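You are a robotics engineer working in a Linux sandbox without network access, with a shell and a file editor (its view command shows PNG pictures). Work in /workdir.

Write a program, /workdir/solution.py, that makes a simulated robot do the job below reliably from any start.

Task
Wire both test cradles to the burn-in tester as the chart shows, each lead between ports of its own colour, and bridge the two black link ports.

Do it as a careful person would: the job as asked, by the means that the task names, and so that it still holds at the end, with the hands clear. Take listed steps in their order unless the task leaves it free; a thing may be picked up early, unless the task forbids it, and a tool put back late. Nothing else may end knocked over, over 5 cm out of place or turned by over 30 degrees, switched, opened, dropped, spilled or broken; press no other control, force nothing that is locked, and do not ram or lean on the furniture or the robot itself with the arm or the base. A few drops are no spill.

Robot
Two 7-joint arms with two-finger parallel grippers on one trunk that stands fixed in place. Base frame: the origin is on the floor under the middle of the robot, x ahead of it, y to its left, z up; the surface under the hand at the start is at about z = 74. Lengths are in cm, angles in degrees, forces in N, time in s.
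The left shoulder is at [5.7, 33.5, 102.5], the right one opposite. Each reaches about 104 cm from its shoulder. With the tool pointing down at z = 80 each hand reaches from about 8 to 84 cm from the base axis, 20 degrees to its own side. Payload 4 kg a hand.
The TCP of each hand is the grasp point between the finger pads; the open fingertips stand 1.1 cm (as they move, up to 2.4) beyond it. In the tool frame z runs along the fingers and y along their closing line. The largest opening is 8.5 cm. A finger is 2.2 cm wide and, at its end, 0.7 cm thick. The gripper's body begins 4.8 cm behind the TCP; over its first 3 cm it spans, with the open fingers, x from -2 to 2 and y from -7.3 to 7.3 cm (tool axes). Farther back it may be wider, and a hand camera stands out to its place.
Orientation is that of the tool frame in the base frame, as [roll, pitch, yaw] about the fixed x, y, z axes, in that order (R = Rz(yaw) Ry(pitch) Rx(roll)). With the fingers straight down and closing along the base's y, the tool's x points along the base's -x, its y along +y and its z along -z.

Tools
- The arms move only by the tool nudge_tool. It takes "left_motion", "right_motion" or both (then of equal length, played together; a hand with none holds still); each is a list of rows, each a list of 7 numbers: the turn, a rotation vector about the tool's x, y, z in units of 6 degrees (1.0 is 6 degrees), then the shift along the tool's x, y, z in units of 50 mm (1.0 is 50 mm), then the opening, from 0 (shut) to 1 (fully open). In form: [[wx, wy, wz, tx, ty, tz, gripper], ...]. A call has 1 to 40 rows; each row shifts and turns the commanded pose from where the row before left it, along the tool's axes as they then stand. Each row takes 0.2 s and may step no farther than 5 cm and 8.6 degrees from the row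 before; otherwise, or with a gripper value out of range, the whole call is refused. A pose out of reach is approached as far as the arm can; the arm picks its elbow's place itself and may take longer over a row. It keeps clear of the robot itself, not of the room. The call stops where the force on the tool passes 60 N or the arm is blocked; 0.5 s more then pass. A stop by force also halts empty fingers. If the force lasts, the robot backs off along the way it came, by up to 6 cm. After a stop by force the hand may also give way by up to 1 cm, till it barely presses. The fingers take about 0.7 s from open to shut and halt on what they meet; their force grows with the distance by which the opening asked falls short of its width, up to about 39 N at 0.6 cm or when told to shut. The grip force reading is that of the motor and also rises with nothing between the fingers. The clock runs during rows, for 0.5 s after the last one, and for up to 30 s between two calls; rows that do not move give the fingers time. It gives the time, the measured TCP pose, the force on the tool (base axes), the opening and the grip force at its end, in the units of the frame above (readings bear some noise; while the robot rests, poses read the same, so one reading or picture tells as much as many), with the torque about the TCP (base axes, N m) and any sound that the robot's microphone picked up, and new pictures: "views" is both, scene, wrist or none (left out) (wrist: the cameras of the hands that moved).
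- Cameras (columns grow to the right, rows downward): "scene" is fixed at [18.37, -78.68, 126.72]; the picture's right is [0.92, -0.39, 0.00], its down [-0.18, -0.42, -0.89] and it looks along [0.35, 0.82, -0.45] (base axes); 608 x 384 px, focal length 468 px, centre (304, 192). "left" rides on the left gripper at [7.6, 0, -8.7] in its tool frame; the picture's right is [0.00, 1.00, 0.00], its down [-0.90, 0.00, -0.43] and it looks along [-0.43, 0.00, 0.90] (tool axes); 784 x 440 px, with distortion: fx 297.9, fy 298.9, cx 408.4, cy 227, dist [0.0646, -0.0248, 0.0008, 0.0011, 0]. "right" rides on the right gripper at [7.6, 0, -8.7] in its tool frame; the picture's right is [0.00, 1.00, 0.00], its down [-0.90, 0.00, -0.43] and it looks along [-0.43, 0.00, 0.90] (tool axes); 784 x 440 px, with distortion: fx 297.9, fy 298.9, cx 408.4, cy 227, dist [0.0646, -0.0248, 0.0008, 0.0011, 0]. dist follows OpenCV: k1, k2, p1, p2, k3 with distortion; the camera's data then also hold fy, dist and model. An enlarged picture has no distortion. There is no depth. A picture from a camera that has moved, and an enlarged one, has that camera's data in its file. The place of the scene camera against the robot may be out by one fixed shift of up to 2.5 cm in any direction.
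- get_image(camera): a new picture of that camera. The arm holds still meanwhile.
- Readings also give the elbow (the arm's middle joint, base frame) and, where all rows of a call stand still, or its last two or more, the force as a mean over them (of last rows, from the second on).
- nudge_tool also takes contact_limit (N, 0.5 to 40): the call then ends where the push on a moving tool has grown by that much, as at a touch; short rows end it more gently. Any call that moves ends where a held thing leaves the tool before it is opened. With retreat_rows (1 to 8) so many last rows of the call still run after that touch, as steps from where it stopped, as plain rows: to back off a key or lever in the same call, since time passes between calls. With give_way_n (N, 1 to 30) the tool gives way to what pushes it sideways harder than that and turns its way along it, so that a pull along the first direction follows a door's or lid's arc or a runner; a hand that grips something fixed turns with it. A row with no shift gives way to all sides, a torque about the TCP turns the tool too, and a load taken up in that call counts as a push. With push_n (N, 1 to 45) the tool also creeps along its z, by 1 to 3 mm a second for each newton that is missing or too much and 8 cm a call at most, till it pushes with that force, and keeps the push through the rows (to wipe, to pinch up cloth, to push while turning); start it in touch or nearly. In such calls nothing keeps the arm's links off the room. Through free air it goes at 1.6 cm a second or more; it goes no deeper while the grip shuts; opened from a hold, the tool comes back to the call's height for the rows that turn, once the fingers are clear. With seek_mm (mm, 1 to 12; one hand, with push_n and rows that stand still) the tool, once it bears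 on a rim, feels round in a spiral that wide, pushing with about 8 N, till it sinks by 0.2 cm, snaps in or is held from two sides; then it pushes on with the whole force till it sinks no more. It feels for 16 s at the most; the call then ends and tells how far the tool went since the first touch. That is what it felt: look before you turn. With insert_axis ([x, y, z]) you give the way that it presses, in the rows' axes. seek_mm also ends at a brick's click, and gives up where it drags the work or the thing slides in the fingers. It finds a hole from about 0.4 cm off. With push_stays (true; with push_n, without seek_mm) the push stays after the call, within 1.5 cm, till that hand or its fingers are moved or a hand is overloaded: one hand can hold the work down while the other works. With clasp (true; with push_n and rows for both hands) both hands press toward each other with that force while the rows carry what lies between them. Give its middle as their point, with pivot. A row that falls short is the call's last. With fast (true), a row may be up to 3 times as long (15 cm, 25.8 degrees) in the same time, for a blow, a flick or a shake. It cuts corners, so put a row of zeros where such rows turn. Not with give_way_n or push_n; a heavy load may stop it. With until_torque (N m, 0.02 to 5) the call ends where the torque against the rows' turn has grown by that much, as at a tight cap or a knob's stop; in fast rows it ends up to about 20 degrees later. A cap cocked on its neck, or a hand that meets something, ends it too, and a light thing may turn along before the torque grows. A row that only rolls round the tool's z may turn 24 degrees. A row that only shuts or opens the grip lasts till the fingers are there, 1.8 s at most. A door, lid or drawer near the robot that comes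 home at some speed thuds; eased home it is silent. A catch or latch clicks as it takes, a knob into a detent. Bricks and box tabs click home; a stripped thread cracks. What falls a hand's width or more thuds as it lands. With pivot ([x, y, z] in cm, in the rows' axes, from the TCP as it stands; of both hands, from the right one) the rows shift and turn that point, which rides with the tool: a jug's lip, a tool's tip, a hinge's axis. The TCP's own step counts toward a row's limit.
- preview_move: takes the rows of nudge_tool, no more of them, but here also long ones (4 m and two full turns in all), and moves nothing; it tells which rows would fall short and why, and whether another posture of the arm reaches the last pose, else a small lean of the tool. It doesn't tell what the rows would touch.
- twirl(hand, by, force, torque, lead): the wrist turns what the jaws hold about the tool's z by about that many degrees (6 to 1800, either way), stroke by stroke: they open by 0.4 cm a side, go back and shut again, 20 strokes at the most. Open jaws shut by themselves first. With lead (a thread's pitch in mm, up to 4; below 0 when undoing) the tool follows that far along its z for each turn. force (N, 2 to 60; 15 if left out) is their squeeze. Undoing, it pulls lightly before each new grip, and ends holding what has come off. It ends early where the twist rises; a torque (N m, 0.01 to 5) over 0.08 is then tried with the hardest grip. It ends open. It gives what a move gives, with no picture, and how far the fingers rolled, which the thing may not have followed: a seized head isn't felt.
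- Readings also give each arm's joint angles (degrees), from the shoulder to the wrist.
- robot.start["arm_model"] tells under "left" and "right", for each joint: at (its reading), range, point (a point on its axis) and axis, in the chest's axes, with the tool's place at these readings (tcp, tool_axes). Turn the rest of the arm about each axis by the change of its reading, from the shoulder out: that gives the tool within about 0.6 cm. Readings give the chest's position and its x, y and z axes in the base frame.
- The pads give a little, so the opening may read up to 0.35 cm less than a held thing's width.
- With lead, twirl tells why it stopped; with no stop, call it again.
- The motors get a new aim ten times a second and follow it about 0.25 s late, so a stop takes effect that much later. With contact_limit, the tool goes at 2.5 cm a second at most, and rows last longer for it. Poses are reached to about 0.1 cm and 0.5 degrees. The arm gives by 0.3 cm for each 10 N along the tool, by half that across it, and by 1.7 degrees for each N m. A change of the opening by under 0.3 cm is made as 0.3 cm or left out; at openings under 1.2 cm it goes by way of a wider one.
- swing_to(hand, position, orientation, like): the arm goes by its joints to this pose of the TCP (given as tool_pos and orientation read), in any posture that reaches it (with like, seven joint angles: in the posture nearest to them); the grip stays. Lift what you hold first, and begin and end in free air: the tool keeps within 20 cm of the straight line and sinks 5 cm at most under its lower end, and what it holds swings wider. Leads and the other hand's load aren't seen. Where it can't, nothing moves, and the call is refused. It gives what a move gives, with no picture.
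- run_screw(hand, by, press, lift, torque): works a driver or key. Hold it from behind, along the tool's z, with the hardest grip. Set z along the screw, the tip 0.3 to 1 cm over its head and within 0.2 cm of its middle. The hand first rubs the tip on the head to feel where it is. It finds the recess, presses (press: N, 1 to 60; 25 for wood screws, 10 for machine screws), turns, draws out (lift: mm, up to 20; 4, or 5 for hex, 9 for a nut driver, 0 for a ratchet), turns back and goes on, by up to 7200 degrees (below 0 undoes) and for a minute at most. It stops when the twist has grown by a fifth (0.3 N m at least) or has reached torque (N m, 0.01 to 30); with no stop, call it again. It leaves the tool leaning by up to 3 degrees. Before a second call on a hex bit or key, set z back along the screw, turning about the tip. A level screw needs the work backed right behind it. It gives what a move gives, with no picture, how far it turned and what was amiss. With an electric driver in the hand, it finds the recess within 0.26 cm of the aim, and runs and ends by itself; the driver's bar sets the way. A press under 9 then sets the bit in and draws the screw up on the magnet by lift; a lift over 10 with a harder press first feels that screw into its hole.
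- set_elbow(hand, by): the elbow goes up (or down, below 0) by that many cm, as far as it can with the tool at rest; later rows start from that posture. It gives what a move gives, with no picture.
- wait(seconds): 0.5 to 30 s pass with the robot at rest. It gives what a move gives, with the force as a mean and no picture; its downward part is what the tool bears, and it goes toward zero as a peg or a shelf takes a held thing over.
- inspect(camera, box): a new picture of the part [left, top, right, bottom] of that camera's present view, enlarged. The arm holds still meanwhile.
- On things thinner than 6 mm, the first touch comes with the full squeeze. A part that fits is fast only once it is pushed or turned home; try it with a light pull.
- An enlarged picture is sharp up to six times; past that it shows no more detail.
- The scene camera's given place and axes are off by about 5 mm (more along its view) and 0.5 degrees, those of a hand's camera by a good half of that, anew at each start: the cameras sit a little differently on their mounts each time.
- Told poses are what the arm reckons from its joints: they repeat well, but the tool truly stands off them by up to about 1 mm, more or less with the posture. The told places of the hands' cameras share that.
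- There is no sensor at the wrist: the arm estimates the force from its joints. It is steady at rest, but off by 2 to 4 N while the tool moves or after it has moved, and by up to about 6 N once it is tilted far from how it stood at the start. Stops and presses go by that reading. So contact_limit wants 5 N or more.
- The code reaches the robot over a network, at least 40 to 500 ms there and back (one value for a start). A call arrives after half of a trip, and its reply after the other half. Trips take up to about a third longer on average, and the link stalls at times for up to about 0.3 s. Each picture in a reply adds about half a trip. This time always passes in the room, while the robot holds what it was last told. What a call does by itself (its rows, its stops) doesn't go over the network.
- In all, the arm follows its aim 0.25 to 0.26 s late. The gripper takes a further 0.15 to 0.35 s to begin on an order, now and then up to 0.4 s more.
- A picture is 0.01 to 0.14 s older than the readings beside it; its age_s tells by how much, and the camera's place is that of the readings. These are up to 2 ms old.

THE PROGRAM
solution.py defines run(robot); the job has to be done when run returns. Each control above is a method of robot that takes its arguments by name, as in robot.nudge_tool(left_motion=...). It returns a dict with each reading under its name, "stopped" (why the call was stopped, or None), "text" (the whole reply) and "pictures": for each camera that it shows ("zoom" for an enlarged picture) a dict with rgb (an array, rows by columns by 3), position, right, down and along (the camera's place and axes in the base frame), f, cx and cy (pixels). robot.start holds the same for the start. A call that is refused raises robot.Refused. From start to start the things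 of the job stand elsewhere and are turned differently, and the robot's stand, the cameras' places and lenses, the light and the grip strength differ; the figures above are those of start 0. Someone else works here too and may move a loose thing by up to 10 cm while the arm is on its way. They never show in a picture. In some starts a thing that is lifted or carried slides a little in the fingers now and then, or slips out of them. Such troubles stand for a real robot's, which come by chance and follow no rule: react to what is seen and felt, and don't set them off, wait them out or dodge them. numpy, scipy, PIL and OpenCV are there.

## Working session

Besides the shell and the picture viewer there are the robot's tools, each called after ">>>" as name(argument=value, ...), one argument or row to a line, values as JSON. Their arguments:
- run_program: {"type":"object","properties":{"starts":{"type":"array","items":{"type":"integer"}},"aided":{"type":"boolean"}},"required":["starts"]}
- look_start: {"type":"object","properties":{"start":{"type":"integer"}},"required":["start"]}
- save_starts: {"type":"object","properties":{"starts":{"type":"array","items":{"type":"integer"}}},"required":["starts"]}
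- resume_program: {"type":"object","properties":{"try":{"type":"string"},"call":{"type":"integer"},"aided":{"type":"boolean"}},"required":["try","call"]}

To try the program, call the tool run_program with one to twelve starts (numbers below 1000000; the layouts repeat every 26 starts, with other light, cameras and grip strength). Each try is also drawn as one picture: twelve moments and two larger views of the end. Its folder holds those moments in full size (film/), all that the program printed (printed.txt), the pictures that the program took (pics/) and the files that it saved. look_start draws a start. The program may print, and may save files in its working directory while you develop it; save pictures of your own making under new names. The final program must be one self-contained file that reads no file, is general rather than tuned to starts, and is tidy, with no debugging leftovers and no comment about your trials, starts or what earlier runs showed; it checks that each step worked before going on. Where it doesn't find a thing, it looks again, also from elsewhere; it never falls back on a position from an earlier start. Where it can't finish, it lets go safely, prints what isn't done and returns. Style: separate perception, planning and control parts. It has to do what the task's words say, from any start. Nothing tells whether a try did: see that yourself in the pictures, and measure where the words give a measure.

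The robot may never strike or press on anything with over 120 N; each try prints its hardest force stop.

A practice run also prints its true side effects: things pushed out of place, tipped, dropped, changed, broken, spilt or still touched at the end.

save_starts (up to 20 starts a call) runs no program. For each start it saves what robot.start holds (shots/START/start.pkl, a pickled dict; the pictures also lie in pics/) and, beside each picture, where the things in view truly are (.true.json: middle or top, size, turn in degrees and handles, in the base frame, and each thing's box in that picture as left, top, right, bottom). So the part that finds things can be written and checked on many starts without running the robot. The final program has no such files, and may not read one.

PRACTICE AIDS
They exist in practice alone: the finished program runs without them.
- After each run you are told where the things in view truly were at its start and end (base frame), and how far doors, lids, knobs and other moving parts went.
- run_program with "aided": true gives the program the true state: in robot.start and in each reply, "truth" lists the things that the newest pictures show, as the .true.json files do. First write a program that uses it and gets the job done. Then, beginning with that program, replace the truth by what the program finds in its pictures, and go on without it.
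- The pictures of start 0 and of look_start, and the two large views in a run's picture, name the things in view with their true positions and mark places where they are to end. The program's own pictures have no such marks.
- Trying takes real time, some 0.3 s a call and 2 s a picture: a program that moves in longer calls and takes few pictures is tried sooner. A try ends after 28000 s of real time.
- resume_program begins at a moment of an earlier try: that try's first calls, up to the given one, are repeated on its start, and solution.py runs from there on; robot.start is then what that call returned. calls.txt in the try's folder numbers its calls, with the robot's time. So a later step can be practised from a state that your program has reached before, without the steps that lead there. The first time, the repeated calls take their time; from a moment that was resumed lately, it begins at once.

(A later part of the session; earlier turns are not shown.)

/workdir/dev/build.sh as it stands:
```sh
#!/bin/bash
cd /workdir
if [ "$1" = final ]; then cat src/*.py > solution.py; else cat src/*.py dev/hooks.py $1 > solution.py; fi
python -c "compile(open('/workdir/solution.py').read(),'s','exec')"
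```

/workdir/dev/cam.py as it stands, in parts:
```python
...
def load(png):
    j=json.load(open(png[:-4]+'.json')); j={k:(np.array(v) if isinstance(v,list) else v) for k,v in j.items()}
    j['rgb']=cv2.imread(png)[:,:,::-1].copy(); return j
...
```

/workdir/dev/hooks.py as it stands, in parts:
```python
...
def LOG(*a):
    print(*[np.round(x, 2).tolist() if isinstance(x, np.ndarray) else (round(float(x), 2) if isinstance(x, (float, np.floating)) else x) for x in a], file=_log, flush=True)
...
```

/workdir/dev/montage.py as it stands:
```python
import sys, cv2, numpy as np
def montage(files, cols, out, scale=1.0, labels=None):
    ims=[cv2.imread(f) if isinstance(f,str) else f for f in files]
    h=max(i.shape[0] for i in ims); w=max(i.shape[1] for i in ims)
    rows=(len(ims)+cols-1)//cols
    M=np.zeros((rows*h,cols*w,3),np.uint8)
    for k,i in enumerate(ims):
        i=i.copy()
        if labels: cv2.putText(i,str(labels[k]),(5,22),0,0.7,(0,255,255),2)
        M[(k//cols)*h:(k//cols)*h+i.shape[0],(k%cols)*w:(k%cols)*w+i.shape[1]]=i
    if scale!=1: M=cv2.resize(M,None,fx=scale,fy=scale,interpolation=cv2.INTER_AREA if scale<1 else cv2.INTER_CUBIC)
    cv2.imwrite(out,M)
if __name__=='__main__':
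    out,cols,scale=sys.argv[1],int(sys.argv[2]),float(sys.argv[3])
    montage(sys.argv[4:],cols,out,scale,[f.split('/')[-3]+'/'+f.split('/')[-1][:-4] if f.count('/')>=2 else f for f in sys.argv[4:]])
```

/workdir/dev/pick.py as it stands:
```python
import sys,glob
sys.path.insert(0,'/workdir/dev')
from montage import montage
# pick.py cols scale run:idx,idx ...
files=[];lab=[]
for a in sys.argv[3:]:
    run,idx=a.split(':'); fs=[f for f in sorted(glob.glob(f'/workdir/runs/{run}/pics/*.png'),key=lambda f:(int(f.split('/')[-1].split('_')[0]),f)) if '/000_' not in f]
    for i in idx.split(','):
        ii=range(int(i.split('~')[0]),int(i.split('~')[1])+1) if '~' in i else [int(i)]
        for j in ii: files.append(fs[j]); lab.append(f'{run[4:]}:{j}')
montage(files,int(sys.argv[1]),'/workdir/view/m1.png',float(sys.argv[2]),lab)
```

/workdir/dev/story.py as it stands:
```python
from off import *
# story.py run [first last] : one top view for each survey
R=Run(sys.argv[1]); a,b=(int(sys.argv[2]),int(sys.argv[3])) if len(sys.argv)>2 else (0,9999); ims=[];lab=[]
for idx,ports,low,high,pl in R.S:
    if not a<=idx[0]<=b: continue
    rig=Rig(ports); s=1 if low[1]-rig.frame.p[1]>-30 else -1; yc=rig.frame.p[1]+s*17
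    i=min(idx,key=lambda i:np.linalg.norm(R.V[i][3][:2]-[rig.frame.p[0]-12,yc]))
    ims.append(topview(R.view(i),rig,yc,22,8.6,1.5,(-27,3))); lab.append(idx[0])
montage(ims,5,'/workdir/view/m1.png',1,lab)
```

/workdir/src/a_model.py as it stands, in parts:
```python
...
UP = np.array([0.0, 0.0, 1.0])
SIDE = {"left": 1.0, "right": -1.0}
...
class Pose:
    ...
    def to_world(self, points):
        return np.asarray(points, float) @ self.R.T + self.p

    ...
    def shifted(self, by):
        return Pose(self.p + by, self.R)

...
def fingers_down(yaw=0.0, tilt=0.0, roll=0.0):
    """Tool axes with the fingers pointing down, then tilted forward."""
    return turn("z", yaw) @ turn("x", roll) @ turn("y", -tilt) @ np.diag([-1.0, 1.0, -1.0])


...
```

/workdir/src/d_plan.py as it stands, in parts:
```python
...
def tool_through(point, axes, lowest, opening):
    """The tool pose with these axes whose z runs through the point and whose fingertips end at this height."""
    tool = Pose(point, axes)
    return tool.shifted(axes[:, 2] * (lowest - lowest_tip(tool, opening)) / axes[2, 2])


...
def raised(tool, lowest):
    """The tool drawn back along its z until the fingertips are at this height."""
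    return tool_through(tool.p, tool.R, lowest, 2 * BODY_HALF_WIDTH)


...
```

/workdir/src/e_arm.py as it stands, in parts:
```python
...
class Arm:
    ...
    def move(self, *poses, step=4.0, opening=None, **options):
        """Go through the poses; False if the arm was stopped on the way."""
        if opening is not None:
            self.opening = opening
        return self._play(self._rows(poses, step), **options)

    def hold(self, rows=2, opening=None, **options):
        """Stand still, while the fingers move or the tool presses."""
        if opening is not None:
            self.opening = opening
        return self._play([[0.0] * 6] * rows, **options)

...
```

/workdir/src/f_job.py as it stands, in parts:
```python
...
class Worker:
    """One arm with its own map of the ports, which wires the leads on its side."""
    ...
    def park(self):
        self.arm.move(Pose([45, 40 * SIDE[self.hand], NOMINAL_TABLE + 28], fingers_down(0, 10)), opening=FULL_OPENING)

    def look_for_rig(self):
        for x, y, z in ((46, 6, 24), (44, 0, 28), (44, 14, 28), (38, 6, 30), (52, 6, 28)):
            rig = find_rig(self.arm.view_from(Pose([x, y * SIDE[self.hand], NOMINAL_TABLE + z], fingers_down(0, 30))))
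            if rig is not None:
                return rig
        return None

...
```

View /workdir/view/m1.png

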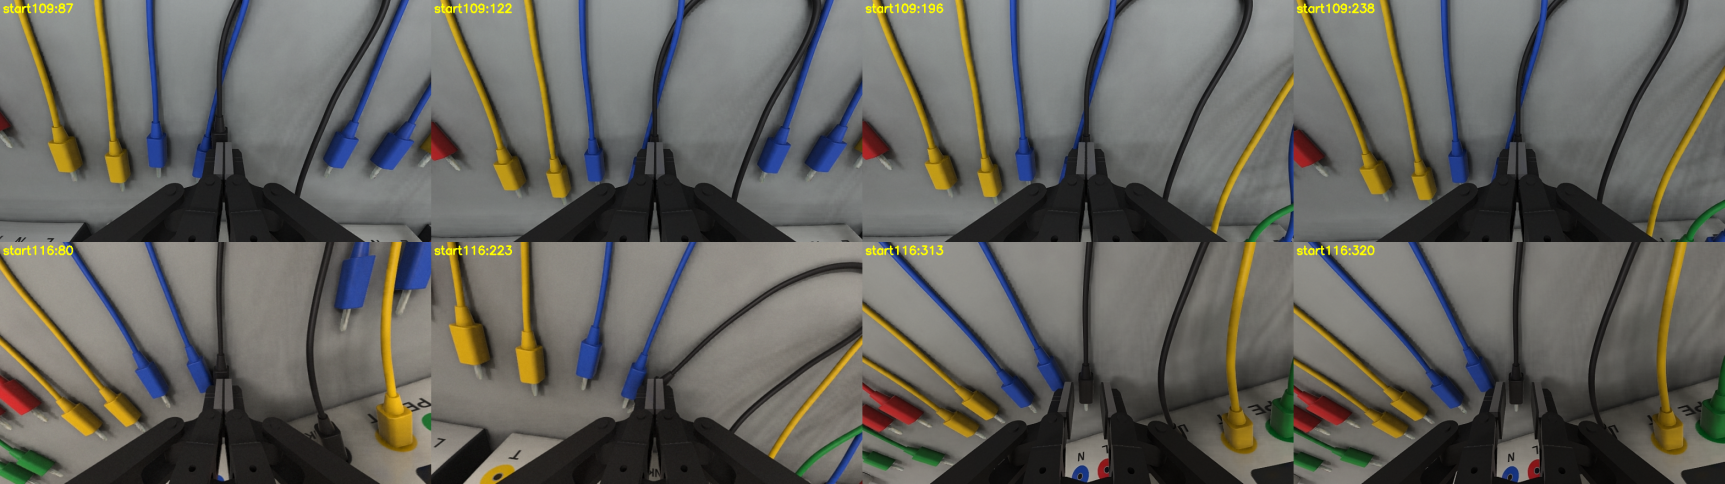

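```bash
cd /workdir/dev; cat > t10.py <<'E'
import sys,glob,re,numpy as np
# effect of slides
for d in sorted(glob.glob(f'/workdir/runs/{sys.argv[1]}*')):
    pend=None; out=[]
    for l in open(d+'/log.txt'):
        if l.startswith('SCENE'):
            first=l.split()[1]
            if pend:
                c,p,q,cost,tow,f0=pend; P=[np.array([float(a),float(b)]) for a,b in re.findall(c[:3]+r'\((-?[\d.]+),(-?[\d.]+),',l)]
                P=[x for x in P if all(np.linalg.norm(x-o)>0.3 for o in others)] or P
                if P:
                    n=min(P,key=lambda x:np.linalg.norm(x-(p+q)/2)); w=q-p
                    out.append(f"{'B' if cost<-4.5 else 't'}{'T' if tow else ''}{c[:2]}{(n-p)@w/np.linalg.norm(w):.1f}/{np.linalg.norm(w):.1f}")
                pend=None
            cur=l
        elif l.startswith('STEP'):
            m=re.match(r'STEP (\w+) \[(.*?), (.*?), (.*?)\] (\S+) port (\S+) cost (\S+) (\S+) open (\S+) tip (\S+) entry (.*) place \[(.*?), (.*?), .* rank (\d+)',l)
            c,x,y,z,yaw,port,cost,gc,op,tip,en,px,py,rank=m.groups()
            if port=='None':
                pend=(c,np.array([float(x),float(y)]),np.array([float(px),float(py)]),float(cost),'tow True' in l,first)
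                others=[o for o in (np.array([float(a),float(b)]) for a,b in re.findall(c[:3]+r'\((-?[\d.]+),(-?[\d.]+),',cur)) if np.linalg.norm(o-pend[1])>0.3]
        elif l.startswith('FAILED'): pend=None
    print(d[-3:],' '.join(out))
E
python t10.py 011
```

```text
105 tbl2.8/4.0 tye3.4/6.0 tye0.1/4.0 tye0.2/2.5 Bbl0.1/1.5 Bbl0.1/1.5 Bbl-2.2/4.0 Bbl2.7/6.0 tTbl3.5/4.0 tye3.5/6.0 tye3.3/6.0
106 tbl1.0/1.5 tre3.9/6.0 tgr3.4/6.0 tgr0.2/1.5 tre0.6/4.0 tre4.2/6.0 Bbl0.7/6.0 tre2.1/2.5 BTbl4.2/8.5 tye2.3/4.0 tgr3.1/6.0 tye2.3/4.0 tgr2.7/4.0
107 tgr2.8/4.0 tbl2.3/4.0 tgr3.3/4.0 tye2.9/4.0 tye4.3/6.0 tye1.0/1.5 BTbl1.4/6.0 tye2.9/8.5 tye2.5/4.0 tye4.5/6.0 tgr1.2/8.5 tgr1.6/8.5 tgr-0.0/8.5 tgr-0.2/8.5 tgr3.2/8.5
108 tre2.4/4.0 tbl2.7/4.0 tgr2.3/4.0 tye0.8/6.0 tbl3.0/4.0 tye2.9/6.0 tbl0.9/1.5 tye0.2/2.5 tgr3.2/4.0 tgr2.1/6.0 tgr2.1/4.0 tgr4.6/6.0
109 tgr0.9/1.5 tre0.7/1.5 tbl1.5/2.5 tbl2.8/4.0 tgr1.7/2.5 Bbl0.0/2.5 Bbl0.0/4.0 Bbl-0.1/1.5 Bbl0.1/2.5 Bbl-0.0/2.5 Bbl-0.0/4.0 Bbl-0.1/2.5 Bbl-0.1/2.5 Bbl0.2/2.5 Bbl0.2/4.0 Bbl0.2/6.0 Bbl0.0/4.0 Bbl0.1/2.5 Bbl0.1/4.0 Bbl0.0/4.0 Bbl-0.1/2.5 Bbl0.0/2.5 tbl1.9/4.0 Bbl-0.1/4.0 Bbl0.1/2.5 tbl1.0/1.5 tye2.4/4.0 tbl3.8/6.0 Bbl0.4/2.5 Bbl1.6/2.5 Bbl0.8/1.5 tye0.1/1.5 tbl1.1/1.5 Bgr3.6/6.0
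110 tye2.8/4.0 tgr1.0/1.5 tbl3.6/8.5 tbl1.1/4.0 tye3.3/6.0 tbl2.8/4.0 tre2.6/6.0 tgr2.4/4.0 tye1.0/1.5 tre3.0/4.0 tbl1.4/2.5 tgr3.7/6.0
111 tbl2.8/4.0 tbl0.9/4.0 tbl1.1/1.5 BTbl7.8/8.5 tre0.2/1.5 tgr3.0/6.0 tgr0.2/4.0 tre1.1/1.5 tgr1.9/4.0 tgr0.1/4.0 tgr3.9/8.5
112 tbl0.1/1.5 tbl0.0/1.5 tye0.2/8.5 tTbl-1.1/6.0 tTbl0.2/8.5 tTbl0.0/8.5 tTbl0.3/8.5 tTbl9.6/8.5 tbl1.0/1.5 tgr3.8/6.0 tgr4.3/6.0 BTbl6.4/8.5
113 tbl2.3/4.0 tbl3.8/6.0 tye2.7/4.0 tgr4.0/8.5 tgr3.2/6.0 tye4.5/6.0 tgr2.6/8.5 tgr2.4/8.5 tTbl6.5/8.5
114 tbl2.1/6.0 tye0.8/6.0 tbl0.7/4.0 tgr2.7/4.0 tye1.3/8.5 tbl1.0/4.0 tye1.2/6.0 tbl2.7/4.0 tye0.0/2.5 BTye9.6/8.5
115 tbl2.7/4.0 tbl4.6/6.0 tbl0.7/1.5 Bbl-1.3/6.0 BTbl8.5/8.5 Bbl0.8/1.5 Bbl5.1/8.5 Bbl0.9/6.0 Bbl0.4/1.5 Bbl1.1/2.5 tye3.7/6.0 tye0.5/6.0 tye0.2/8.5 tgr4.9/8.5 tgr3.5/6.0 tgr-1.7/6.0 tgr2.4/6.0 tre1.5/2.5 Bgr2.0/6.0 Bgr2.1/6.0
116 tbl2.7/4.0 tgr2.6/4.0 tbl4.3/6.0 tgr0.9/8.5 tgr0.7/1.5 tgr2.9/4.0 BTbl6.0/6.0 BTgr2.0/4.0 Bgr1.0/1.5 Bbl0.1/1.5 Bbl1.2/4.0 Bbl0.5/2.5 Bbl-0.1/4.0 Bbl-0.0/1.5 tye1.8/2.5 tgr4.1/6.0 tbl1.5/2.5 Bbl-0.1/4.0 tgr3.1/6.0
```

```bash
cd /workdir/dev; awk '/^SCENE 135 /,/^SCENE 159 /' ../runs/011_start112/log.txt | grep -v "plan cpu" | sed -E "s/\{'contact_limit': 9.0\}/CL/; s/'views.*//; s/The call (ended|stopped)//" | awk '!/\{\} \[.*(94\.|93\.9)/' | cut -c1-200 | head -70; python pick.py 3 0.7 011_start112:135~137,147~149,153~155
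```

```text
SCENE 135 cpu 2.55 wall 54877 blu(56.8,-5.4,0.7|3 q0.98) blu(57.6,-2.6,0.7|7 q0.92) blu(66.0,12.1,0.7|-40 q0.77) yel(59.7,-10.2,0.7|0 q0.87 single)
OUT
STEP blue [66.04, 12.15, 74.74] -40 port None cost -2.77 3.76 open 0.0 tip 0.37 entry [-3.12, 4.53, 0.0] place [60.14, 13.23, 74.64] tow True rank 0
   mv l t 753.1 6 {} [54.16, 19.09, 87.56] [-180.0, 0.3, -175.3] F [-2.0, -0.5, -0.9] w 0.0 j7 129.1 []
   mv l t 760.2 17 CL [57.27, 14.68, 77.94] [179.9, -0.2, -175.3] F [-2.6, 1.5, -0.2] w 0.0 j7 124.6 []
   mv l t 761.3 2 {} [57.27, 14.69, 77.95] [179.9, -0.2, -175.3] F [-2.6, 1.5, -0.2] w 0.0 j7 124.6 []
   mv l t 762.6 3 CL [57.38, 14.58, 76.79] [179.9, -0.2, -175.3] F [-2.3, 0.7, -0.6] w 0.0 j7 124.2 []
   mv l t 767.7 22 {'push_n': 8} [52.62, 15.42, 76.39] [-179.3, 1.8, -175.2] F [17.4, -3.6, 5.5] w 0.0 j7 116.8 []
   mv l t 771.2 15 CL [52.39, 15.69, 81.72] [-179.6, 1.7, -175.1] F [3.4, 0.2, -2.0] w 0.0 j7 120.1 ["stopped in row 7 (left hand): the force on the tool changed by as much as was asked; the commanded
NOTE snag 1
   mv l t 774.3 12 CL [53.25, 15.38, 77.38] [-179.5, 1.2, -175.1] F [-0.6, 1.7, -1.7] w 3.6 j7 118.8 []
   mv l t 778.3 14 CL [53.61, 15.6, 84.52] [-179.5, 2.2, -175.2] F [2.7, 2.7, -3.8] w 3.53 j7 122.8 ["stopped in row 9 (left hand): the force on the tool changed by as much as was asked; the commanded
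NOTE snag -2
   mv l t 782.2 19 CL [52.99, 15.53, 78.09] [-179.3, 2.3, -174.9] F [1.6, -0.3, -0.4] w 3.53 j7 117.8 ["stopped in row 16 (left hand): the force on the tool changed by as much as was asked; the comman
   mv l t 785.2 13 CL [53.03, 15.71, 82.88] [-179.3, 2.6, -174.6] F [5.6, 2.6, -3.7] w 3.53 j7 120.5 ["stopped in row 6 (left hand): the force on the tool changed by as much as was asked; the commande
NOTE snag 0
   mv l t 788.9 12 CL [52.79, 15.44, 77.74] [-179.1, 1.9, -175.3] F [8.8, 4.5, 1.2] w 6.19 j7 118.2 []
   mv l t 791.8 13 CL [53.09, 15.67, 82.25] [-179.2, 2.4, -175.0] F [4.8, 2.0, -0.8] w 6.16 j7 120.8 ["stopped in row 6 (left hand): the force on the tool changed by as much as was asked; the commande
SCENE 141 cpu 2.44 wall 55032 blu(56.8,-5.4,0.7|4 q0.93) blu(57.7,-2.6,0.7|8 q0.92) blu(67.0,11.5,0.7|-36 q0.76) yel(59.7,-10.3,0.7|1 q0.86 single)
OUT
STEP blue [66.97, 11.49, 74.69] -36 port None cost -3.65 3.3 open 0.0 tip 0.37 entry [-1.88, 2.34, 0.0] place [59.18, 8.08, 74.64] tow True rank 0
   mv l t 810.6 5 {} [54.66, 17.27, 87.42] [-179.9, -0.3, -171.3] F [-2.9, 0.4, -0.2] w 0.0 j7 125.5 []
   mv l t 816.5 14 CL [56.5, 14.87, 77.99] [179.9, 0.1, -171.3] F [-3.7, 1.4, -1.1] w 0.0 j7 120.7 []
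   mv l t 817.6 2 {} [56.48, 14.87, 78.0] [179.9, 0.1, -171.3] F [-3.6, 1.3, -1.1] w 0.0 j7 120.7 []
   mv l t 819.3 4 CL [56.46, 15.02, 76.82] [179.9, 0.1, -171.3] F [-1.1, 0.4, 0.0] w 0.0 j7 120.3 []
   mv l t 826.1 28 {'push_n': 8} [53.25, 12.74, 77.14] [-179.6, 6.7, -171.4] F [3.1, 2.5, 0.1] w 0.0 j7 107.2 ['stops so far: 1', 'stopped in row 28 (left hand): the arm was blocked; the commanded pos
   mv l t 829.4 14 CL [53.06, 12.87, 82.31] [-179.6, 7.0, -171.1] F [2.2, 0.3, -2.4] w 0.0 j7 110.6 ['stops so far: 1', "stopped in row 7 (left hand): the force on the tool changed by as much as was a
NOTE snag 1
   mv l t 833.0 12 CL [53.96, 12.71, 78.14] [-179.4, 6.3, -171.4] F [-3.1, 3.1, -1.0] w 3.4 j7 109.5 ['stops so far: 1']
   mv l t 839.4 13 CL [52.53, 12.52, 90.58] [-179.4, 6.4, -171.4] F [-3.0, 1.7, -2.1] w 3.4 j7 117.0 ['stops so far: 1']
SCENE 147 cpu 3.87 wall 55114 blu(56.8,-5.4,0.7|3 q0.97) blu(57.6,-2.6,0.7|8 q0.93) blu(66.8,11.5,0.7|-21 q0.76) yel(59.7,-10.2,0.7|2 q0.87 single)
OUT
STEP blue [66.81, 11.49, 74.73] -21 port None cost -3.98 3.51 open 0.0 tip 0.37 entry [-1.88, 2.34, 0.0] place [58.89, 14.57, 74.64] tow True rank 0
   mv l t 859.6 5 {} [57.77, 15.66, 87.32] [179.8, -0.3, 159.1] F [-0.5, 0.7, -1.4] w 0.0 j7 153.4 ['stops so far: 1']
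   mv l t 865.5 14 CL [59.68, 13.36, 77.94] [-179.8, 0.0, 158.6] F [-4.0, 1.8, -1.6] w 0.0 j7 151.0 ['stops so far: 1']
   mv l t 866.6 2 {} [59.67, 13.37, 77.94] [-179.8, 0.1, 158.6] F [-3.9, 1.9, -1.5] w 0.0 j7 150.9 ['stops so far: 1']
   mv l t 867.9 3 CL [59.62, 13.32, 76.81] [-179.8, 0.0, 158.6] F [-0.4, 3.0, 1.9] w 0.0 j7 150.4 ['stops so far: 1']
   mv l t 874.2 28 {'push_n': 8} [52.25, 16.12, 76.38] [179.9, 0.7, 158.8] F [7.1, -2.9, 4.9] w 0.0 j7 141.6 ['stops so far: 1']
   mv l t 878.0 15 CL [52.35, 16.39, 82.22] [179.5, 0.9, 159.4] F [1.9, 1.4, -2.9] w 0.0 j7 144.7 ['stops so far: 1', "stopped in row 8 (left hand): the force on the tool changed by as much as was ask
NOTE snag 1
   mv l t 881.3 13 CL [52.99, 16.15, 77.48] [-179.9, 0.7, 158.6] F [0.1, 2.1, -1.4] w 3.56 j7 143.7 ['stops so far: 1']
   mv l t 884.3 13 CL [53.34, 16.46, 82.31] [179.8, 1.1, 158.8] F [2.3, -0.2, -0.8] w 3.47 j7 146.6 ['stops so far: 1', "stopped in row 6 (left hand): the force on the tool changed by as much as was a
NOTE snag -2
   mv l t 887.7 15 CL [52.89, 16.28, 77.95] [179.7, 1.4, 159.0] F [3.0, 0.6, -0.6] w 3.53 j7 142.8 ['stops so far: 1', "stopped in row 13 (left hand): the force on the tool changed by as much as was a
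   mv l t 890.6 13 CL [53.27, 16.48, 82.59] [179.5, 1.9, 159.3] F [1.4, 1.5, -3.6] w 3.47 j7 145.5 ['stops so far: 1', "stopped in row 6 (left hand): the force on the tool changed by as much as was as
NOTE snag 0
   mv l t 893.1 12 CL [53.13, 16.54, 79.46] [179.4, 1.4, 159.0] F [3.0, 2.5, -0.7] w 6.12 j7 143.9 ['stops so far: 1', "stopped in row 9 (left hand): the force on the tool changed by as much as was as
   mv l t 895.3 11 CL [53.53, 16.75, 82.08] [179.2, 1.8, 159.3] F [2.4, 1.7, -2.6] w 6.12 j7 145.5 ['stops so far: 1', "stopped in row 4 (left hand): the force on the tool changed by as much as was as
   mv l t 897.7 5 {} [55.79, 19.39, 87.82] [172.8, 5.8, 167.2] F [6.3, -0.4, -9.1] w 7.2 j7 136.9 ['stops so far: 2, the hardest at 73 N', 'stopped in row 4 (left hand): the force on the tool passed i
SCENE 153 cpu 1.94 wall 55242 blu(57.6,-2.6,0.7|7 q0.94) blu(56.8,-5.4,0.6|3 q0.89) blu(66.8,11.5,0.7|-19 q0.59) yel(59.7,-10.3,0.7|0 q0.88 single)
OUT
STEP blue [66.8, 11.51, 74.66] -19 port None cost -4.08 4.03 open 0.0 tip 0.37 entry [-1.97, 2.26, 0.0] place [58.46, 9.89, 74.64] tow True rank 0
   mv l t 915.1 6 {} [59.55, 15.3, 87.47] [180.0, 0.0, 161.1] F [-1.8, 1.1, -1.6] w 0.0 j7 152.4 ['stops so far: 2, the hardest at 73 N']
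   mv l t 921.0 14 CL [61.48, 12.99, 77.95] [180.0, -0.1, 161.1] F [-3.2, 2.1, -3.1] w 0.0 j7 150.0 ['stops so far: 2, the hardest at 73 N']
   mv l t 922.9 2 {} [61.49, 13.02, 77.97] [180.0, -0.1, 161.1] F [-3.2, 2.1, -3.2] w 0.0 j7 150.0 ['stops so far: 2, the hardest at 73 N']
   mv l t 924.2 3 CL [61.72, 13.0, 76.95] [179.9, 0.1, 161.2] F [-2.6, 4.6, 2.9] w 0.0 j7 149.6 ['stops so far: 2, the hardest at 73 N']
   mv l t 930.5 28 {'push_n': 8} [54.37, 11.42, 76.38] [179.8, 1.7, 161.3] F [13.7, 4.0, 7.3] w 0.0 j7 137.2 ['stops so far: 2, the hardest at 73 N']
   mv l t 934.3 15 CL [53.83, 11.56, 82.2] [179.8, 0.8, 161.1] F [-1.2, 2.7, -1.6] w 0.0 j7 140.7 ['stops so far: 2, the hardest at 73 N', "stopped in row 8 (left hand): the force on the tool changed 
NOTE snag 1
   mv l t 937.6 13 CL [55.3, 11.42, 77.4] [179.7, 1.7, 161.2] F [-0.5, 2.0, -2.2] w 3.53 j7 139.2 ['stops so far: 2, the hardest at 73 N']
   mv l t 942.1 14 CL [55.36, 11.93, 85.59] [179.3, 1.9, 161.3] F [0.5, 2.2, -2.0] w 3.56 j7 143.4 ['stops so far: 2, the hardest at 73 N', "stopped in row 10 (left hand): the force on the tool change
NOTE snag -2
   mv l t 947.1 21 CL [53.64, 11.59, 77.65] [179.5, 2.6, 161.6] F [2.0, 2.5, 0.0] w 3.56 j7 136.1 ['stops so far: 2, the hardest at 73 N', "stopped in row 21 (left hand): the force on the tool changed
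   mv l t 950.4 13 CL [53.76, 11.91, 82.74] [179.3, 2.9, 161.6] F [1.2, 3.2, -3.0] w 3.53 j7 139.1 ['stops so far: 2, the hardest at 73 N', "stopped in row 7 (left hand): the force on the tool changed
NOTE snag 0
   mv l t 953.5 12 CL [54.47, 11.69, 77.46] [179.3, 1.9, 161.4] F [2.5, 5.5, -0.4] w 6.19 j7 137.9 ['stops so far: 2, the hardest at 73 N']
   mv l t 957.0 13 CL [54.68, 12.22, 83.3] [179.0, 1.9, 161.5] F [1.9, 3.1, -2.4] w 6.16 j7 141.4 ['stops so far: 2, the hardest at 73 N', "stopped in row 7 (left hand): the force on the tool changed 
   mv l t 958.5 5 {} [55.37, 16.72, 88.97] [173.1, 5.7, 169.2] F [-3.3, 0.8, -0.2] w 8.35 j7 133.9 ['stops so far: 3, the hardest at 73 N', 'stopped in row 4 (left hand): the force on the tool passed 
   mv l t 961.0 7 {} [48.56, -2.26, 93.73] [179.7, -4.8, 180.0] F [-2.6, 1.8, -0.6] w 8.51 j7 119.3 ['stops so far: 3, the hardest at 73 N']
SCENE 159 cpu 4.32 wall 55386 blu(57.6,-2.6,0.7|8 q0.95) blu(56.8,-5.4,0.7|3 q0.95) blu(66.6,11.1,0.8|-3 q0.68) yel(59.7,-10.3,0.7|0 q0.87 single)
```

View /workdir/view/m1.png

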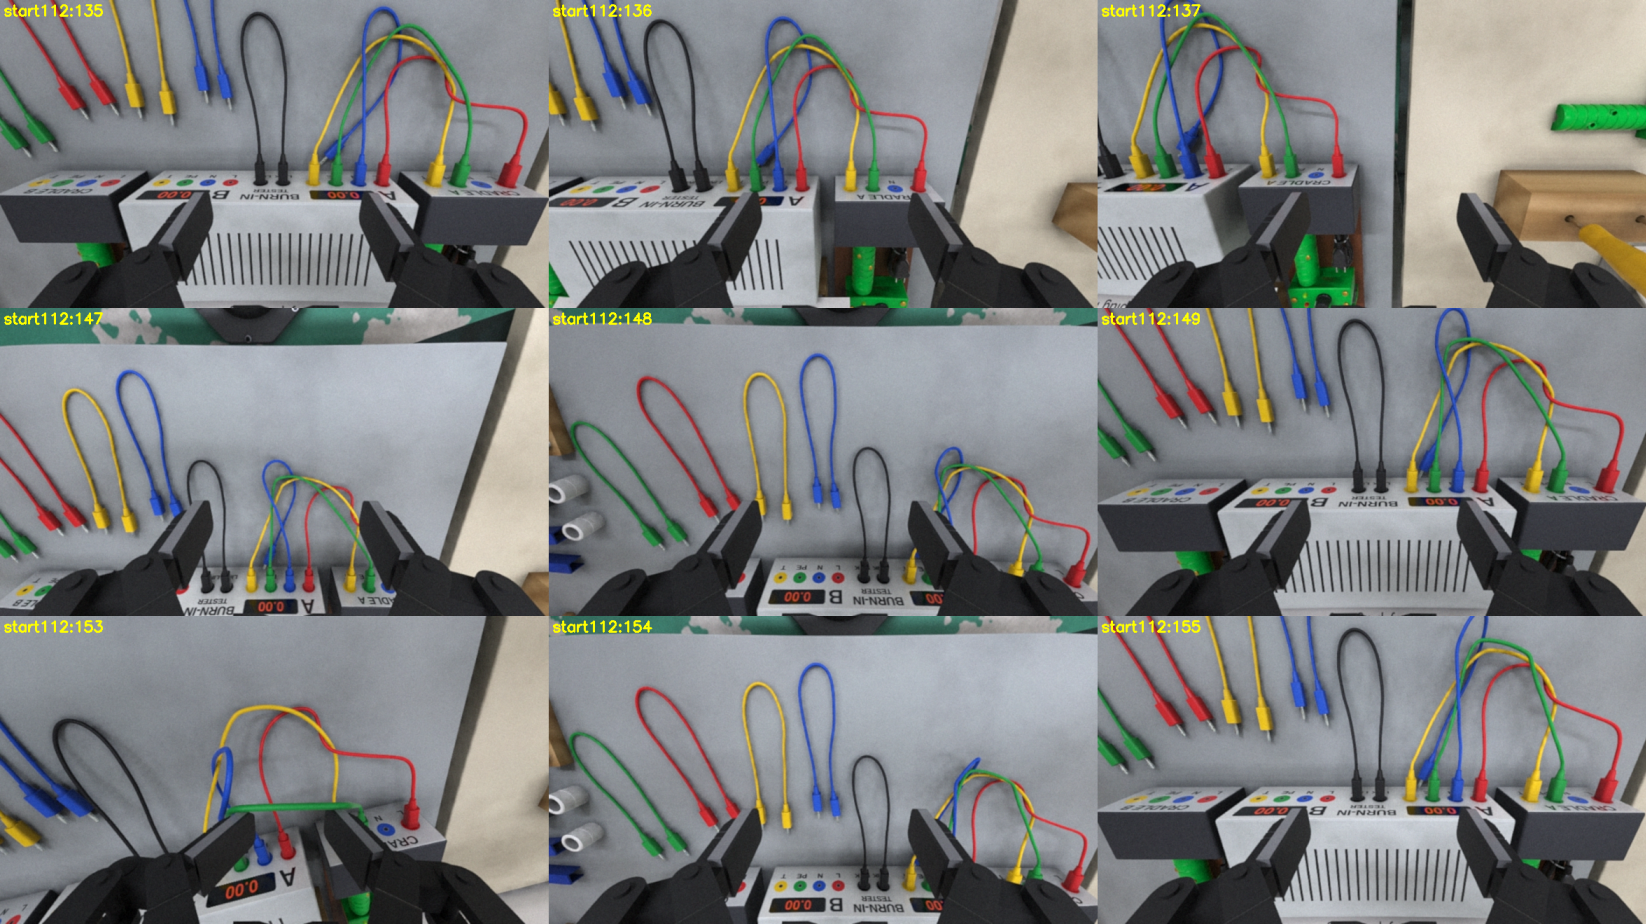

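```bash
cd /workdir/dev; python sum.py 011_start112 -v | cut -c1-70 | awk 'NR>1{printf "%s;", $0}' | sed 's/  / /g' | cut -c1-1500; python story.py 011_start112 40 200; cat base.py x1.py
```

```text
 9 bla(60,5|0)>(59,4) g0.0; 16 bla(59,6|-1)>(59,4) g1.0 e[2.0,-0.0]; 23 bla(59,1|0)>9 g0.0; 33 bla(64,9|19)>8 g0.0; 43 red(51,20|-6)>4 g0.7; 53 red(52,23|-11)>0 g1.4 e[-0.2,-1.1] s60q0.47(0.46,-0.16,-16.7) SEE; 62 red(65,28|-17)>0 g0.0 SEEK-1.11; 72 yel(64,32|0)>(60,25) g1.1 e[-1.0,-0.6]; 79 yel(60,15|-39)>7 g0.5; 89 yel(63,33|31)>3 g2.0 e[0.0,-2.0] rq1.0(-0.24,0.43) s96q0.85(-0.46; 99 gre(58,28|0)>6 g1.0 e[-1.7,1.0]; 109 gre(59,35|70)>2 g0.0; 119 blu(58,8|1)>5 g1.0 e[-1.2,-0.0]; 129 blu(66,12|-41)>(63,20) g5.6 e[-1.0,-5.4] FAILED something is in ; 135 blu(66,12|-40)>(60,13) g3.8 e[-3.1,4.5] TOW NOTE snag 1 NOTE sna; 141 blu(67,11|-36)>(59,8) g3.3 e[-1.8,2.3] TOW NOTE snag 1; 147 blu(67,11|-21)>(59,15) g3.5 e[-1.8,2.3] TOW NOTE snag 1 NOTE sna; 153 blu(67,12|-19)>(58,10) g4.0 e[-1.9,2.2] TOW NOTE snag 1 NOTE sna; 159 yel(68,9|0)>7 g0.0 home165(0.15,0.1)F NOTE pull 0.33 8.9 home166; 167 blu(67,11|-4)>(59,7) g3.3 e[-3.0,-4.5] TOW; 173 blu(59,5|-52)>1 g2.0 e[-1.8,2.3]; 197 blu(58,-2|9)>(59,-1) g0.0; 204 gre(64,-28|23)>(58,-27) g0.1; 211 gre(65,-32|20)>(59,-31) g0.1; 218 red(59,-18|21)>10 g0.3; 228 red(60,-21|-47)>14 g0.0; 238 gre(60,-26|27)>12 g0.0; 248 gre(62,-30|-57)>16 g0.0; 258 yel(60,-10|1)>13 g1.7 e[1.7,-0.9]; 268 yel(64,-17|-14)>17 g1.6 e[0.3,1.1] SEEK-1.27; 278 blu(58,-2|7)>11 g0.2; 288 blu(65,-7|10)>(57,-8) g1.6 TOW; 294 blu(59,-10|-18)>15 g3.7 e[1.1,-5.3];
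import numpy as np, cv2, time
from scipy.spatial.transform import Rotation as Rot

def rot_of(r, hand):
    return Rot.from_euler('xyz', r[hand+'_orientation'], degrees=True).as_matrix()
def pos_of(r, hand):
    return np.array(r[hand+'_tool_pos'], float)
def down(yaw=0, tilt=0):
    return Rot.from_euler('z', yaw, degrees=True).as_matrix() @ Rot.from_euler('y', -tilt, degrees=True).as_matrix() @ np.diag([-1.,1,-1])
def rows_to(p0,R0,p1,R1,g,step=4.5,turn=8.0):
    rv=Rot.from_matrix(R0.T@R1).as_rotvec(degrees=True)
    n=int(max(1,np.ceil(np.linalg.norm(p1-p0)/step),np.ceil(np.linalg.norm(rv)/turn)))
    rows=[]; R=R0; dR=Rot.from_rotvec(rv/n,degrees=True).as_matrix()
    for i in range(n):
        rows.append([*(rv/n/6).tolist(),*(R.T@(p1-p0)/n/5).tolist(),float(g)]); R=R@dR
    return rows
class Bot:
    def __init__(s,robot):
        s.robot=robot; s.r=robot.start; s.g={h:min(1,robot.start[h+'_gripper_width']/8.5) for h in('left','right')}
        s.p={h:pos_of(s.r,h) for h in s.g}; s.R={h:rot_of(s.r,h) for h in s.g}
    def go(s,hand,p=None,R=None,g=None,step=4.5,still=0,**kw):
        if g is not None: s.g[hand]=g
        R=s.R[hand] if R is None else R; p=s.p[hand] if p is None else np.array(p,float)
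        rows=rows_to(s.p[hand],s.R[hand],p,R,s.g[hand],step)+[[0,0,0,0,0,0,s.g[hand]]]*still
        s.r=r=s.robot.nudge_tool(**{hand+'_motion':rows},**kw)
        s.p[hand],s.R[hand]=(pos_of(r,hand),rot_of(r,hand)) if r['stopped'] else (p,R)
        print('go',hand,np.round(p,2),'->',r[hand+'_tool_pos'],r[hand+'_orientation'],'F',r[hand+'_ft_force'],r[hand+'_wrist_torque'],'w',r[hand+'_gripper_width'],r[hand+'_gripper_force'],'t',r['clock'],[l for l in r['text'].split('\n') if not l.startswith(('left','right','chest','clock'))])
        return r
    def by(s,hand,d,**kw): return s.go(hand,s.p[hand]+np.array(d,float),**kw)

def run(robot):
    L,R=Arm(robot,'left'),Arm(robot,'right')
    R.move(Pose([45,-40,102],fingers_down(0,10)))
    rig=find_rig(L.view_from(Pose([46,8,98],fingers_down(0,30))))
    for A in (L,R):
        vs=[A.view_from(p) for p in calibration_poses(rig,A.hand)]
        A.camera.mount_error,rig,sup=calibrate(vs,rig); LOG(A.camera.mount_error,rig.frame.p,sup)
        vs=[A.view_from(p) for p in survey_poses(rig,A.hand)]
        sc=read_scene(vs,rig,*survey_bounds(rig,A.hand),[])
        s=SIDE[A.hand]
        for x,y in((62,-8*s),(62,10*s),(62,42*s),(48,-5*s),(48,38*s)):
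            for yaw in (30,45,60,80,-90):
                r=A.preview(Pose([x,y,84],fingers_down(-s*yaw,10)),Pose([x,y,77],fingers_down(-s*yaw,10)))
                LOG('PV',A.hand,x,y,yaw,{k:v for k,v in r.items() if k!='pictures'})
        A.move(Pose([45,40*s,102],fingers_down(0,10)))
```

View /workdir/view/m1.png

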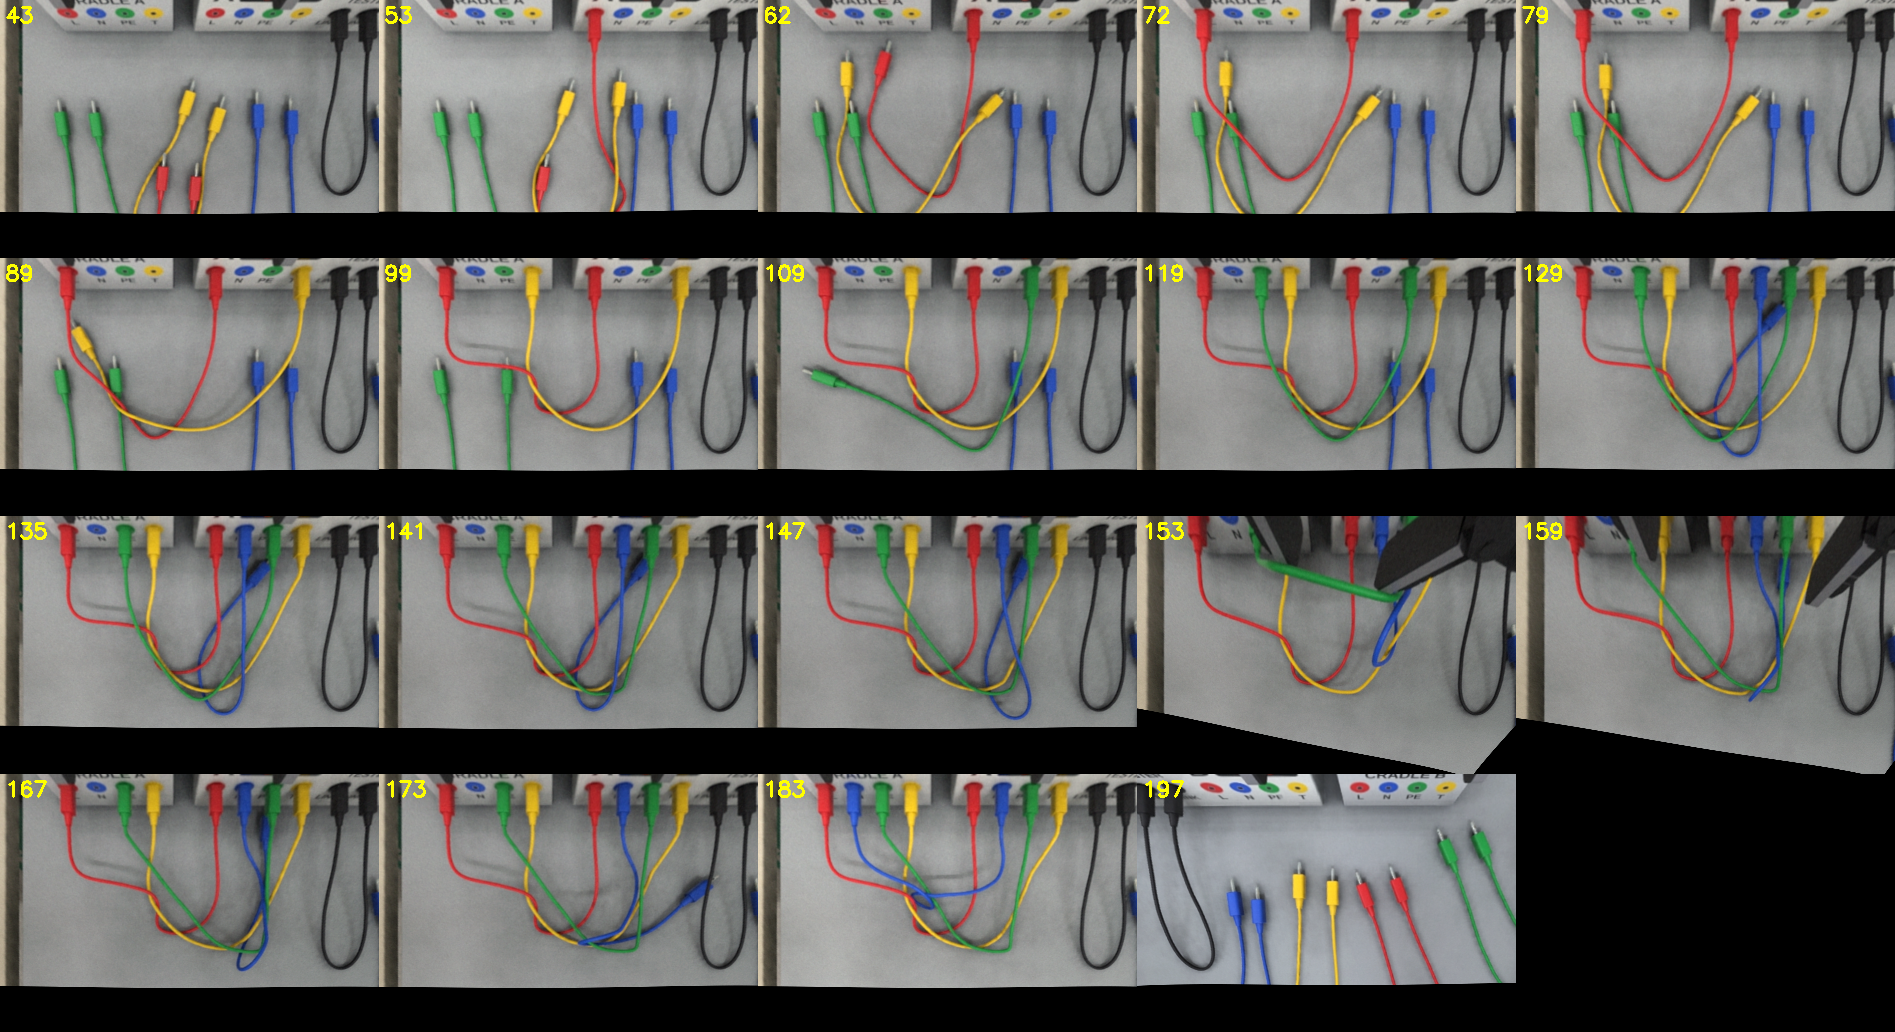

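```bash
cd /workdir/dev; cat > t11.py <<'E'
import sys,glob,re,numpy as np,pickle
# movement of the second plug
def la(f):
    out=[]
    with open(f,'rb') as fh:
        while True:
            try: out.append(pickle.load(fh))
            except EOFError: return out
rows=[]
for pre in sys.argv[1:]:
  for d in sorted(glob.glob(f'/workdir/runs/{pre}*')):
    S={s[0][0]:s[1] for s in la(d+'/scenes.pkl')}
    pend=None
    def plugs(l,c): return [np.array([float(a),float(b),float(y)]) for a,b,y in re.findall(c[:3]+r'\((-?[\d.]+),(-?[\d.]+),-?[\d.]+\|(-?\d+)',l)]
    for l in open(d+'/log.txt'):
        if l.startswith('SCENE'):
            ports=S[int(l.split()[1])]
            if pend:
                c,p,port,second,others=pend
                P=[x for x in plugs(l,c) if all(np.linalg.norm(x[:2]-o[:2])>0.8 for o in others)]
                if P:
                    n=min(P,key=lambda x:np.linalg.norm(x[:2]-second[:2])); h=ports[port]; s=np.sign(second[1]-p[1])
                    mate=port+4 if port in(0,1,2,3,10,11,12,13) else 9 if port==8 else 8 if port==9 else port-4
                    looped=(s>0)!=(mate<port)
                    rows.append((int(d[-3:]),port,looped,h[0]-p[0],s*(h[1]-p[1]),s*(second[1]-p[1]),h[0]-second[0],h[0]-n[0],s*(n[1]-second[1]),s*(n[1]-h[1]),s*n[2]))
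                pend=None
            cur=l
        elif l.startswith('STEP'):
            m=re.match(r'STEP (\w+) \[(.*?), (.*?), (.*?)\] (\S+) port (\S+) cost (\S+)',l)
            c,x,y,z,yaw,port,cost=m.groups()
            if port!='None' and float(cost)>-5:
                p=np.array([float(x),float(y)]); P=sorted(plugs(cur,c),key=lambda q:np.linalg.norm(q[:2]-p))
                if len(P)>1: pend=(c,p,int(port),P[1],P[2:])
        elif l.startswith('FAILED'): pend=None
R=np.array(rows,float); np.save('/tmp/adv.npy',R); np.set_printoptions(precision=1,suppress=True,linewidth=150,threshold=99999)
print(len(R)); adv=R[:,6]-R[:,7]
import cv2
X=np.column_stack([np.ones(len(R)),R[:,3],R[:,4],abs(R[:,4]),R[:,5],R[:,6]])
for name,y in(('depth after',R[:,7]),('lateral vs port',R[:,9])):
    w=np.linalg.lstsq(X,y,rcond=None)[0]; print(name,np.round(w,2).tolist(),np.std(y),np.std(y-X@w))
print('run port looped d1 lat1 sep d2 d2after lat2 latport yaw'); print(R[np.argsort(R[:,7])][:22])
E
python t11.py 011 010
```

```text
143
depth after [-4.1, 0.08, 0.01, 0.18, 0.34, 0.81] 3.5347586179782864 1.9623190504642887
lateral vs port [1.26, -0.15, -0.88, -0.06, 0.88, 0.28] 8.444034156934629 1.6192285642952449
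run port looped d1 lat1 sep d2 d2after lat2 latport yaw
[[114.    7.    0.    7.2   0.1   6.8   6.6   2.7  -0.4   6.2  29. ]
 [116.    1.    0.    9.7 -17.    3.6  10.2   2.8   2.   22.6  46. ]
 [113.   17.    0.    9.7 -13.4   4.2   9.4   2.9   1.2  18.8  11. ]
 [101.    7.    0.    7.1 -15.4   3.7   5.5   3.    1.3  20.4   4. ]
 [107.    7.    0.    6.2 -14.    2.8   4.7   3.    0.7  17.5  -5. ]
 [107.    5.    0.    8.7   5.9   5.9   9.8   3.    1.8   1.8 -10. ]
 [104.   15.    0.    8.8 -14.8   4.8   6.7   3.    1.7  21.3   7. ]
 [115.   16.    0.    8.9  16.    7.7  -0.8   3.4   2.3  -6.1 -45. ]
 [106.    5.    0.    9.4   5.    3.5   9.4   3.4   3.    1.6  -2. ]
 [109.   16.    0.   -2.9  13.2   4.   -3.3   3.4   1.4  -7.7 -43. ]
 [113.    8.    0.    9.8   1.2   3.9  10.7   3.5   1.4   4.2  -9. ]
 [111.    8.    0.    9.4   3.9   4.1  11.3   3.6   0.3   0.4 -17. ]
 [116.    2.    0.   10.1   0.5   3.7   8.8   3.6  -0.2   3.  -12. ]
 [105.    1.    0.   10.7 -15.6   5.6   9.5   3.6   3.5  24.8  57. ]
 [112.    5.    0.   11.2   6.7   4.   10.5   3.7   0.   -2.7 -40. ]
 [100.    4.    0.    4.2  -0.   10.5   4.    3.7   0.1  10.6  15. ]
 [112.   11.    0.   11.2   3.3   3.4  12.8   4.2   1.6   1.8  -9. ]
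 [107.   13.    0.   10.1   2.5   4.1   9.2   4.4   1.7   3.3  -0. ]
 [116.   11.    0.   10.1   3.    3.9   9.9   4.4   2.2   3.1  -1. ]
 [102.   17.    0.    6.4 -15.5   5.2   5.5   4.6  -2.3  18.5  61. ]
 [108.    7.    0.    7.8  -3.6   6.2   6.5   4.7   0.2  10.   45. ]
 [110.   11.    0.    9.6   2.6   4.2   9.5   4.8   2.1   3.7   3. ]]
```

```bash
cd /workdir; cat > dev/x2.py <<'E'

def run(robot):
    W=[Worker(robot,h) for h in SIDE]; W[1].park(); w=W[0]; rig=w.look_for_rig(); A=w.arm
    LOG('rig',rig.frame.p)
    for opts in (dict(push_n=8,contact_limit=9),dict(push_n=8,contact_limit=14)):
      for split in (0,1):
        t=tool_through(rig.frame.to_world([-3.0,0,0]),fingers_down(0),rig.table+0.3,0.0)
        A.move(raised(t,rig.table+11),opening=0.0); A.move(t,step=1.0,contact_limit=9)
        try:
            if split:
                A.hold(rows=6,push_n=8)
                A.move(A.pose.shifted(1.6*rig.inward),step=0.4,**opts)
            else:
                A.move(*[A.pose]*6,A.pose.shifted(1.6*rig.inward),step=0.4,**opts)
        except robot.Refused as e: LOG('REFUSED',e)
        A.move(A.pose.shifted(UP-rig.inward)); A.move(raised(A.pose,rig.table+11))
    w.park()
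E
dev/build.sh dev/x2.py
```

```text
(no output)
```

>>> run_program(
  starts=[7],
)

```text
start 7: the program ran to its end; ended at 51 s after 26 calls; force stops 0; side effects: none; picture: runs/012_start7/film.png
truly, at the start (base frame, cm): red test lead middle [49.7, 31.5, 74.3]; red test plug middle [61.2, 34.4, 74.6], turned -86.0 degrees; red test plug middle [60.7, 30.3, 74.6], turned -86.0 degrees; blue test lead middle [43.6, 15.4, 74.3]; blue test plug middle [55.2, 18.0, 74.6], turned -87.0 degrees; blue test plug middle [54.6, 14.0, 74.6], turned -87.0 degrees; green test lead middle [39.6, 38.2, 74.3]; green test plug middle [51.0, 41.8, 74.6], turned -82.0 degrees; green test plug middle [50.7, 37.7, 74.6], turned -82.0 degrees; yellow test lead middle [42.1, 26.5, 74.3]; yellow test plug middle [53.9, 25.7, 74.6], turned -103.0 degrees; yellow test plug middle [52.2, 21.9, 74.6], turned -103.0 degrees; red test lead middle [44.5, -16.5, 74.3]; red test plug middle [55.8, -13.2, 74.6], turned -82.0 degrees; red test plug middle [55.5, -15.8, 74.6], turned -79.0 degrees; blue test lead middle [42.8, 2.5, 74.3]
truly, at the end (base frame, cm): red test lead middle [49.7, 31.5, 74.3]; red test plug middle [61.2, 34.4, 74.6], turned -86.0 degrees; red test plug middle [60.7, 30.3, 74.6], turned -86.0 degrees; blue test lead middle [43.6, 15.4, 74.3]; blue test plug middle [55.2, 18.0, 74.6], turned -87.0 degrees; blue test plug middle [54.6, 14.0, 74.6], turned -87.0 degrees; green test lead middle [39.6, 38.2, 74.3]; green test plug middle [51.0, 41.8, 74.6], turned -82.0 degrees; green test plug middle [50.7, 37.7, 74.6], turned -82.0 degrees; yellow test lead middle [42.1, 26.5, 74.3]; yellow test plug middle [53.9, 25.7, 74.6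], turned -103.0 degrees; yellow test plug middle [52.2, 21.9, 74.6], turned -103.0 degrees; red test lead middle [44.5, -16.5, 74.3]; red test plug middle [55.8, -13.2, 74.6], turned -82.0 degrees; red test plug middle [55.5, -15.8, 74.6], turned -79.0 degrees; blue test lead middle [42.8, 2.5, 74.3]
```

```bash
cd /workdir; cut -c1-330 runs/012_start7/log.txt | grep -E "push_n|REFUSED|rig"
```

```text
rig [68.73, 8.62, 74.0]
   mv l t 13.2 11 {'push_n': 8, 'contact_limit': 9} [65.79, 8.56, 76.41] [-179.9, 0.0, -179.8] F [-0.4, 1.1, -0.6] w 0.0 j7 132.3 ["stopped in row 5 (left hand): the force on the tool changed by as much as was asked; the commanded pose now lies on the row's line, as far along as the tool got"]
   mv l t 22.8 6 {'push_n': 8} [65.73, 8.62, 76.42] [-180.0, 0.0, 179.7] F [-1.6, 2.5, 8.3] w 0.0 j7 133.0 []
   mv l t 24.5 5 {'push_n': 8, 'contact_limit': 9} [66.87, 8.6, 76.44] [-180.0, 0.0, 179.7] F [0.7, -0.3, -1.4] w 0.0 j7 135.0 ["stopped in row 5 (left hand): the force on the tool changed by as much as was asked; the commanded pose now lies on the row's line, as far along as the tool got"]
   mv l t 35.1 11 {'push_n': 8, 'contact_limit': 14} [67.16, 8.57, 76.41] [-179.9, 0.0, -179.9] F [-5.4, 1.4, 7.4] w 0.0 j7 135.5 []
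   mv l t 44.6 6 {'push_n': 8} [65.76, 8.55, 76.42] [-180.0, 0.0, -179.8] F [-3.7, 3.0, 8.4] w 0.0 j7 133.1 []
   mv l t 46.1 5 {'push_n': 8, 'contact_limit': 14} [67.29, 8.43, 76.42] [-179.9, 0.0, -179.9] F [-5.9, 1.4, 6.9] w 0.0 j7 135.9 []
```

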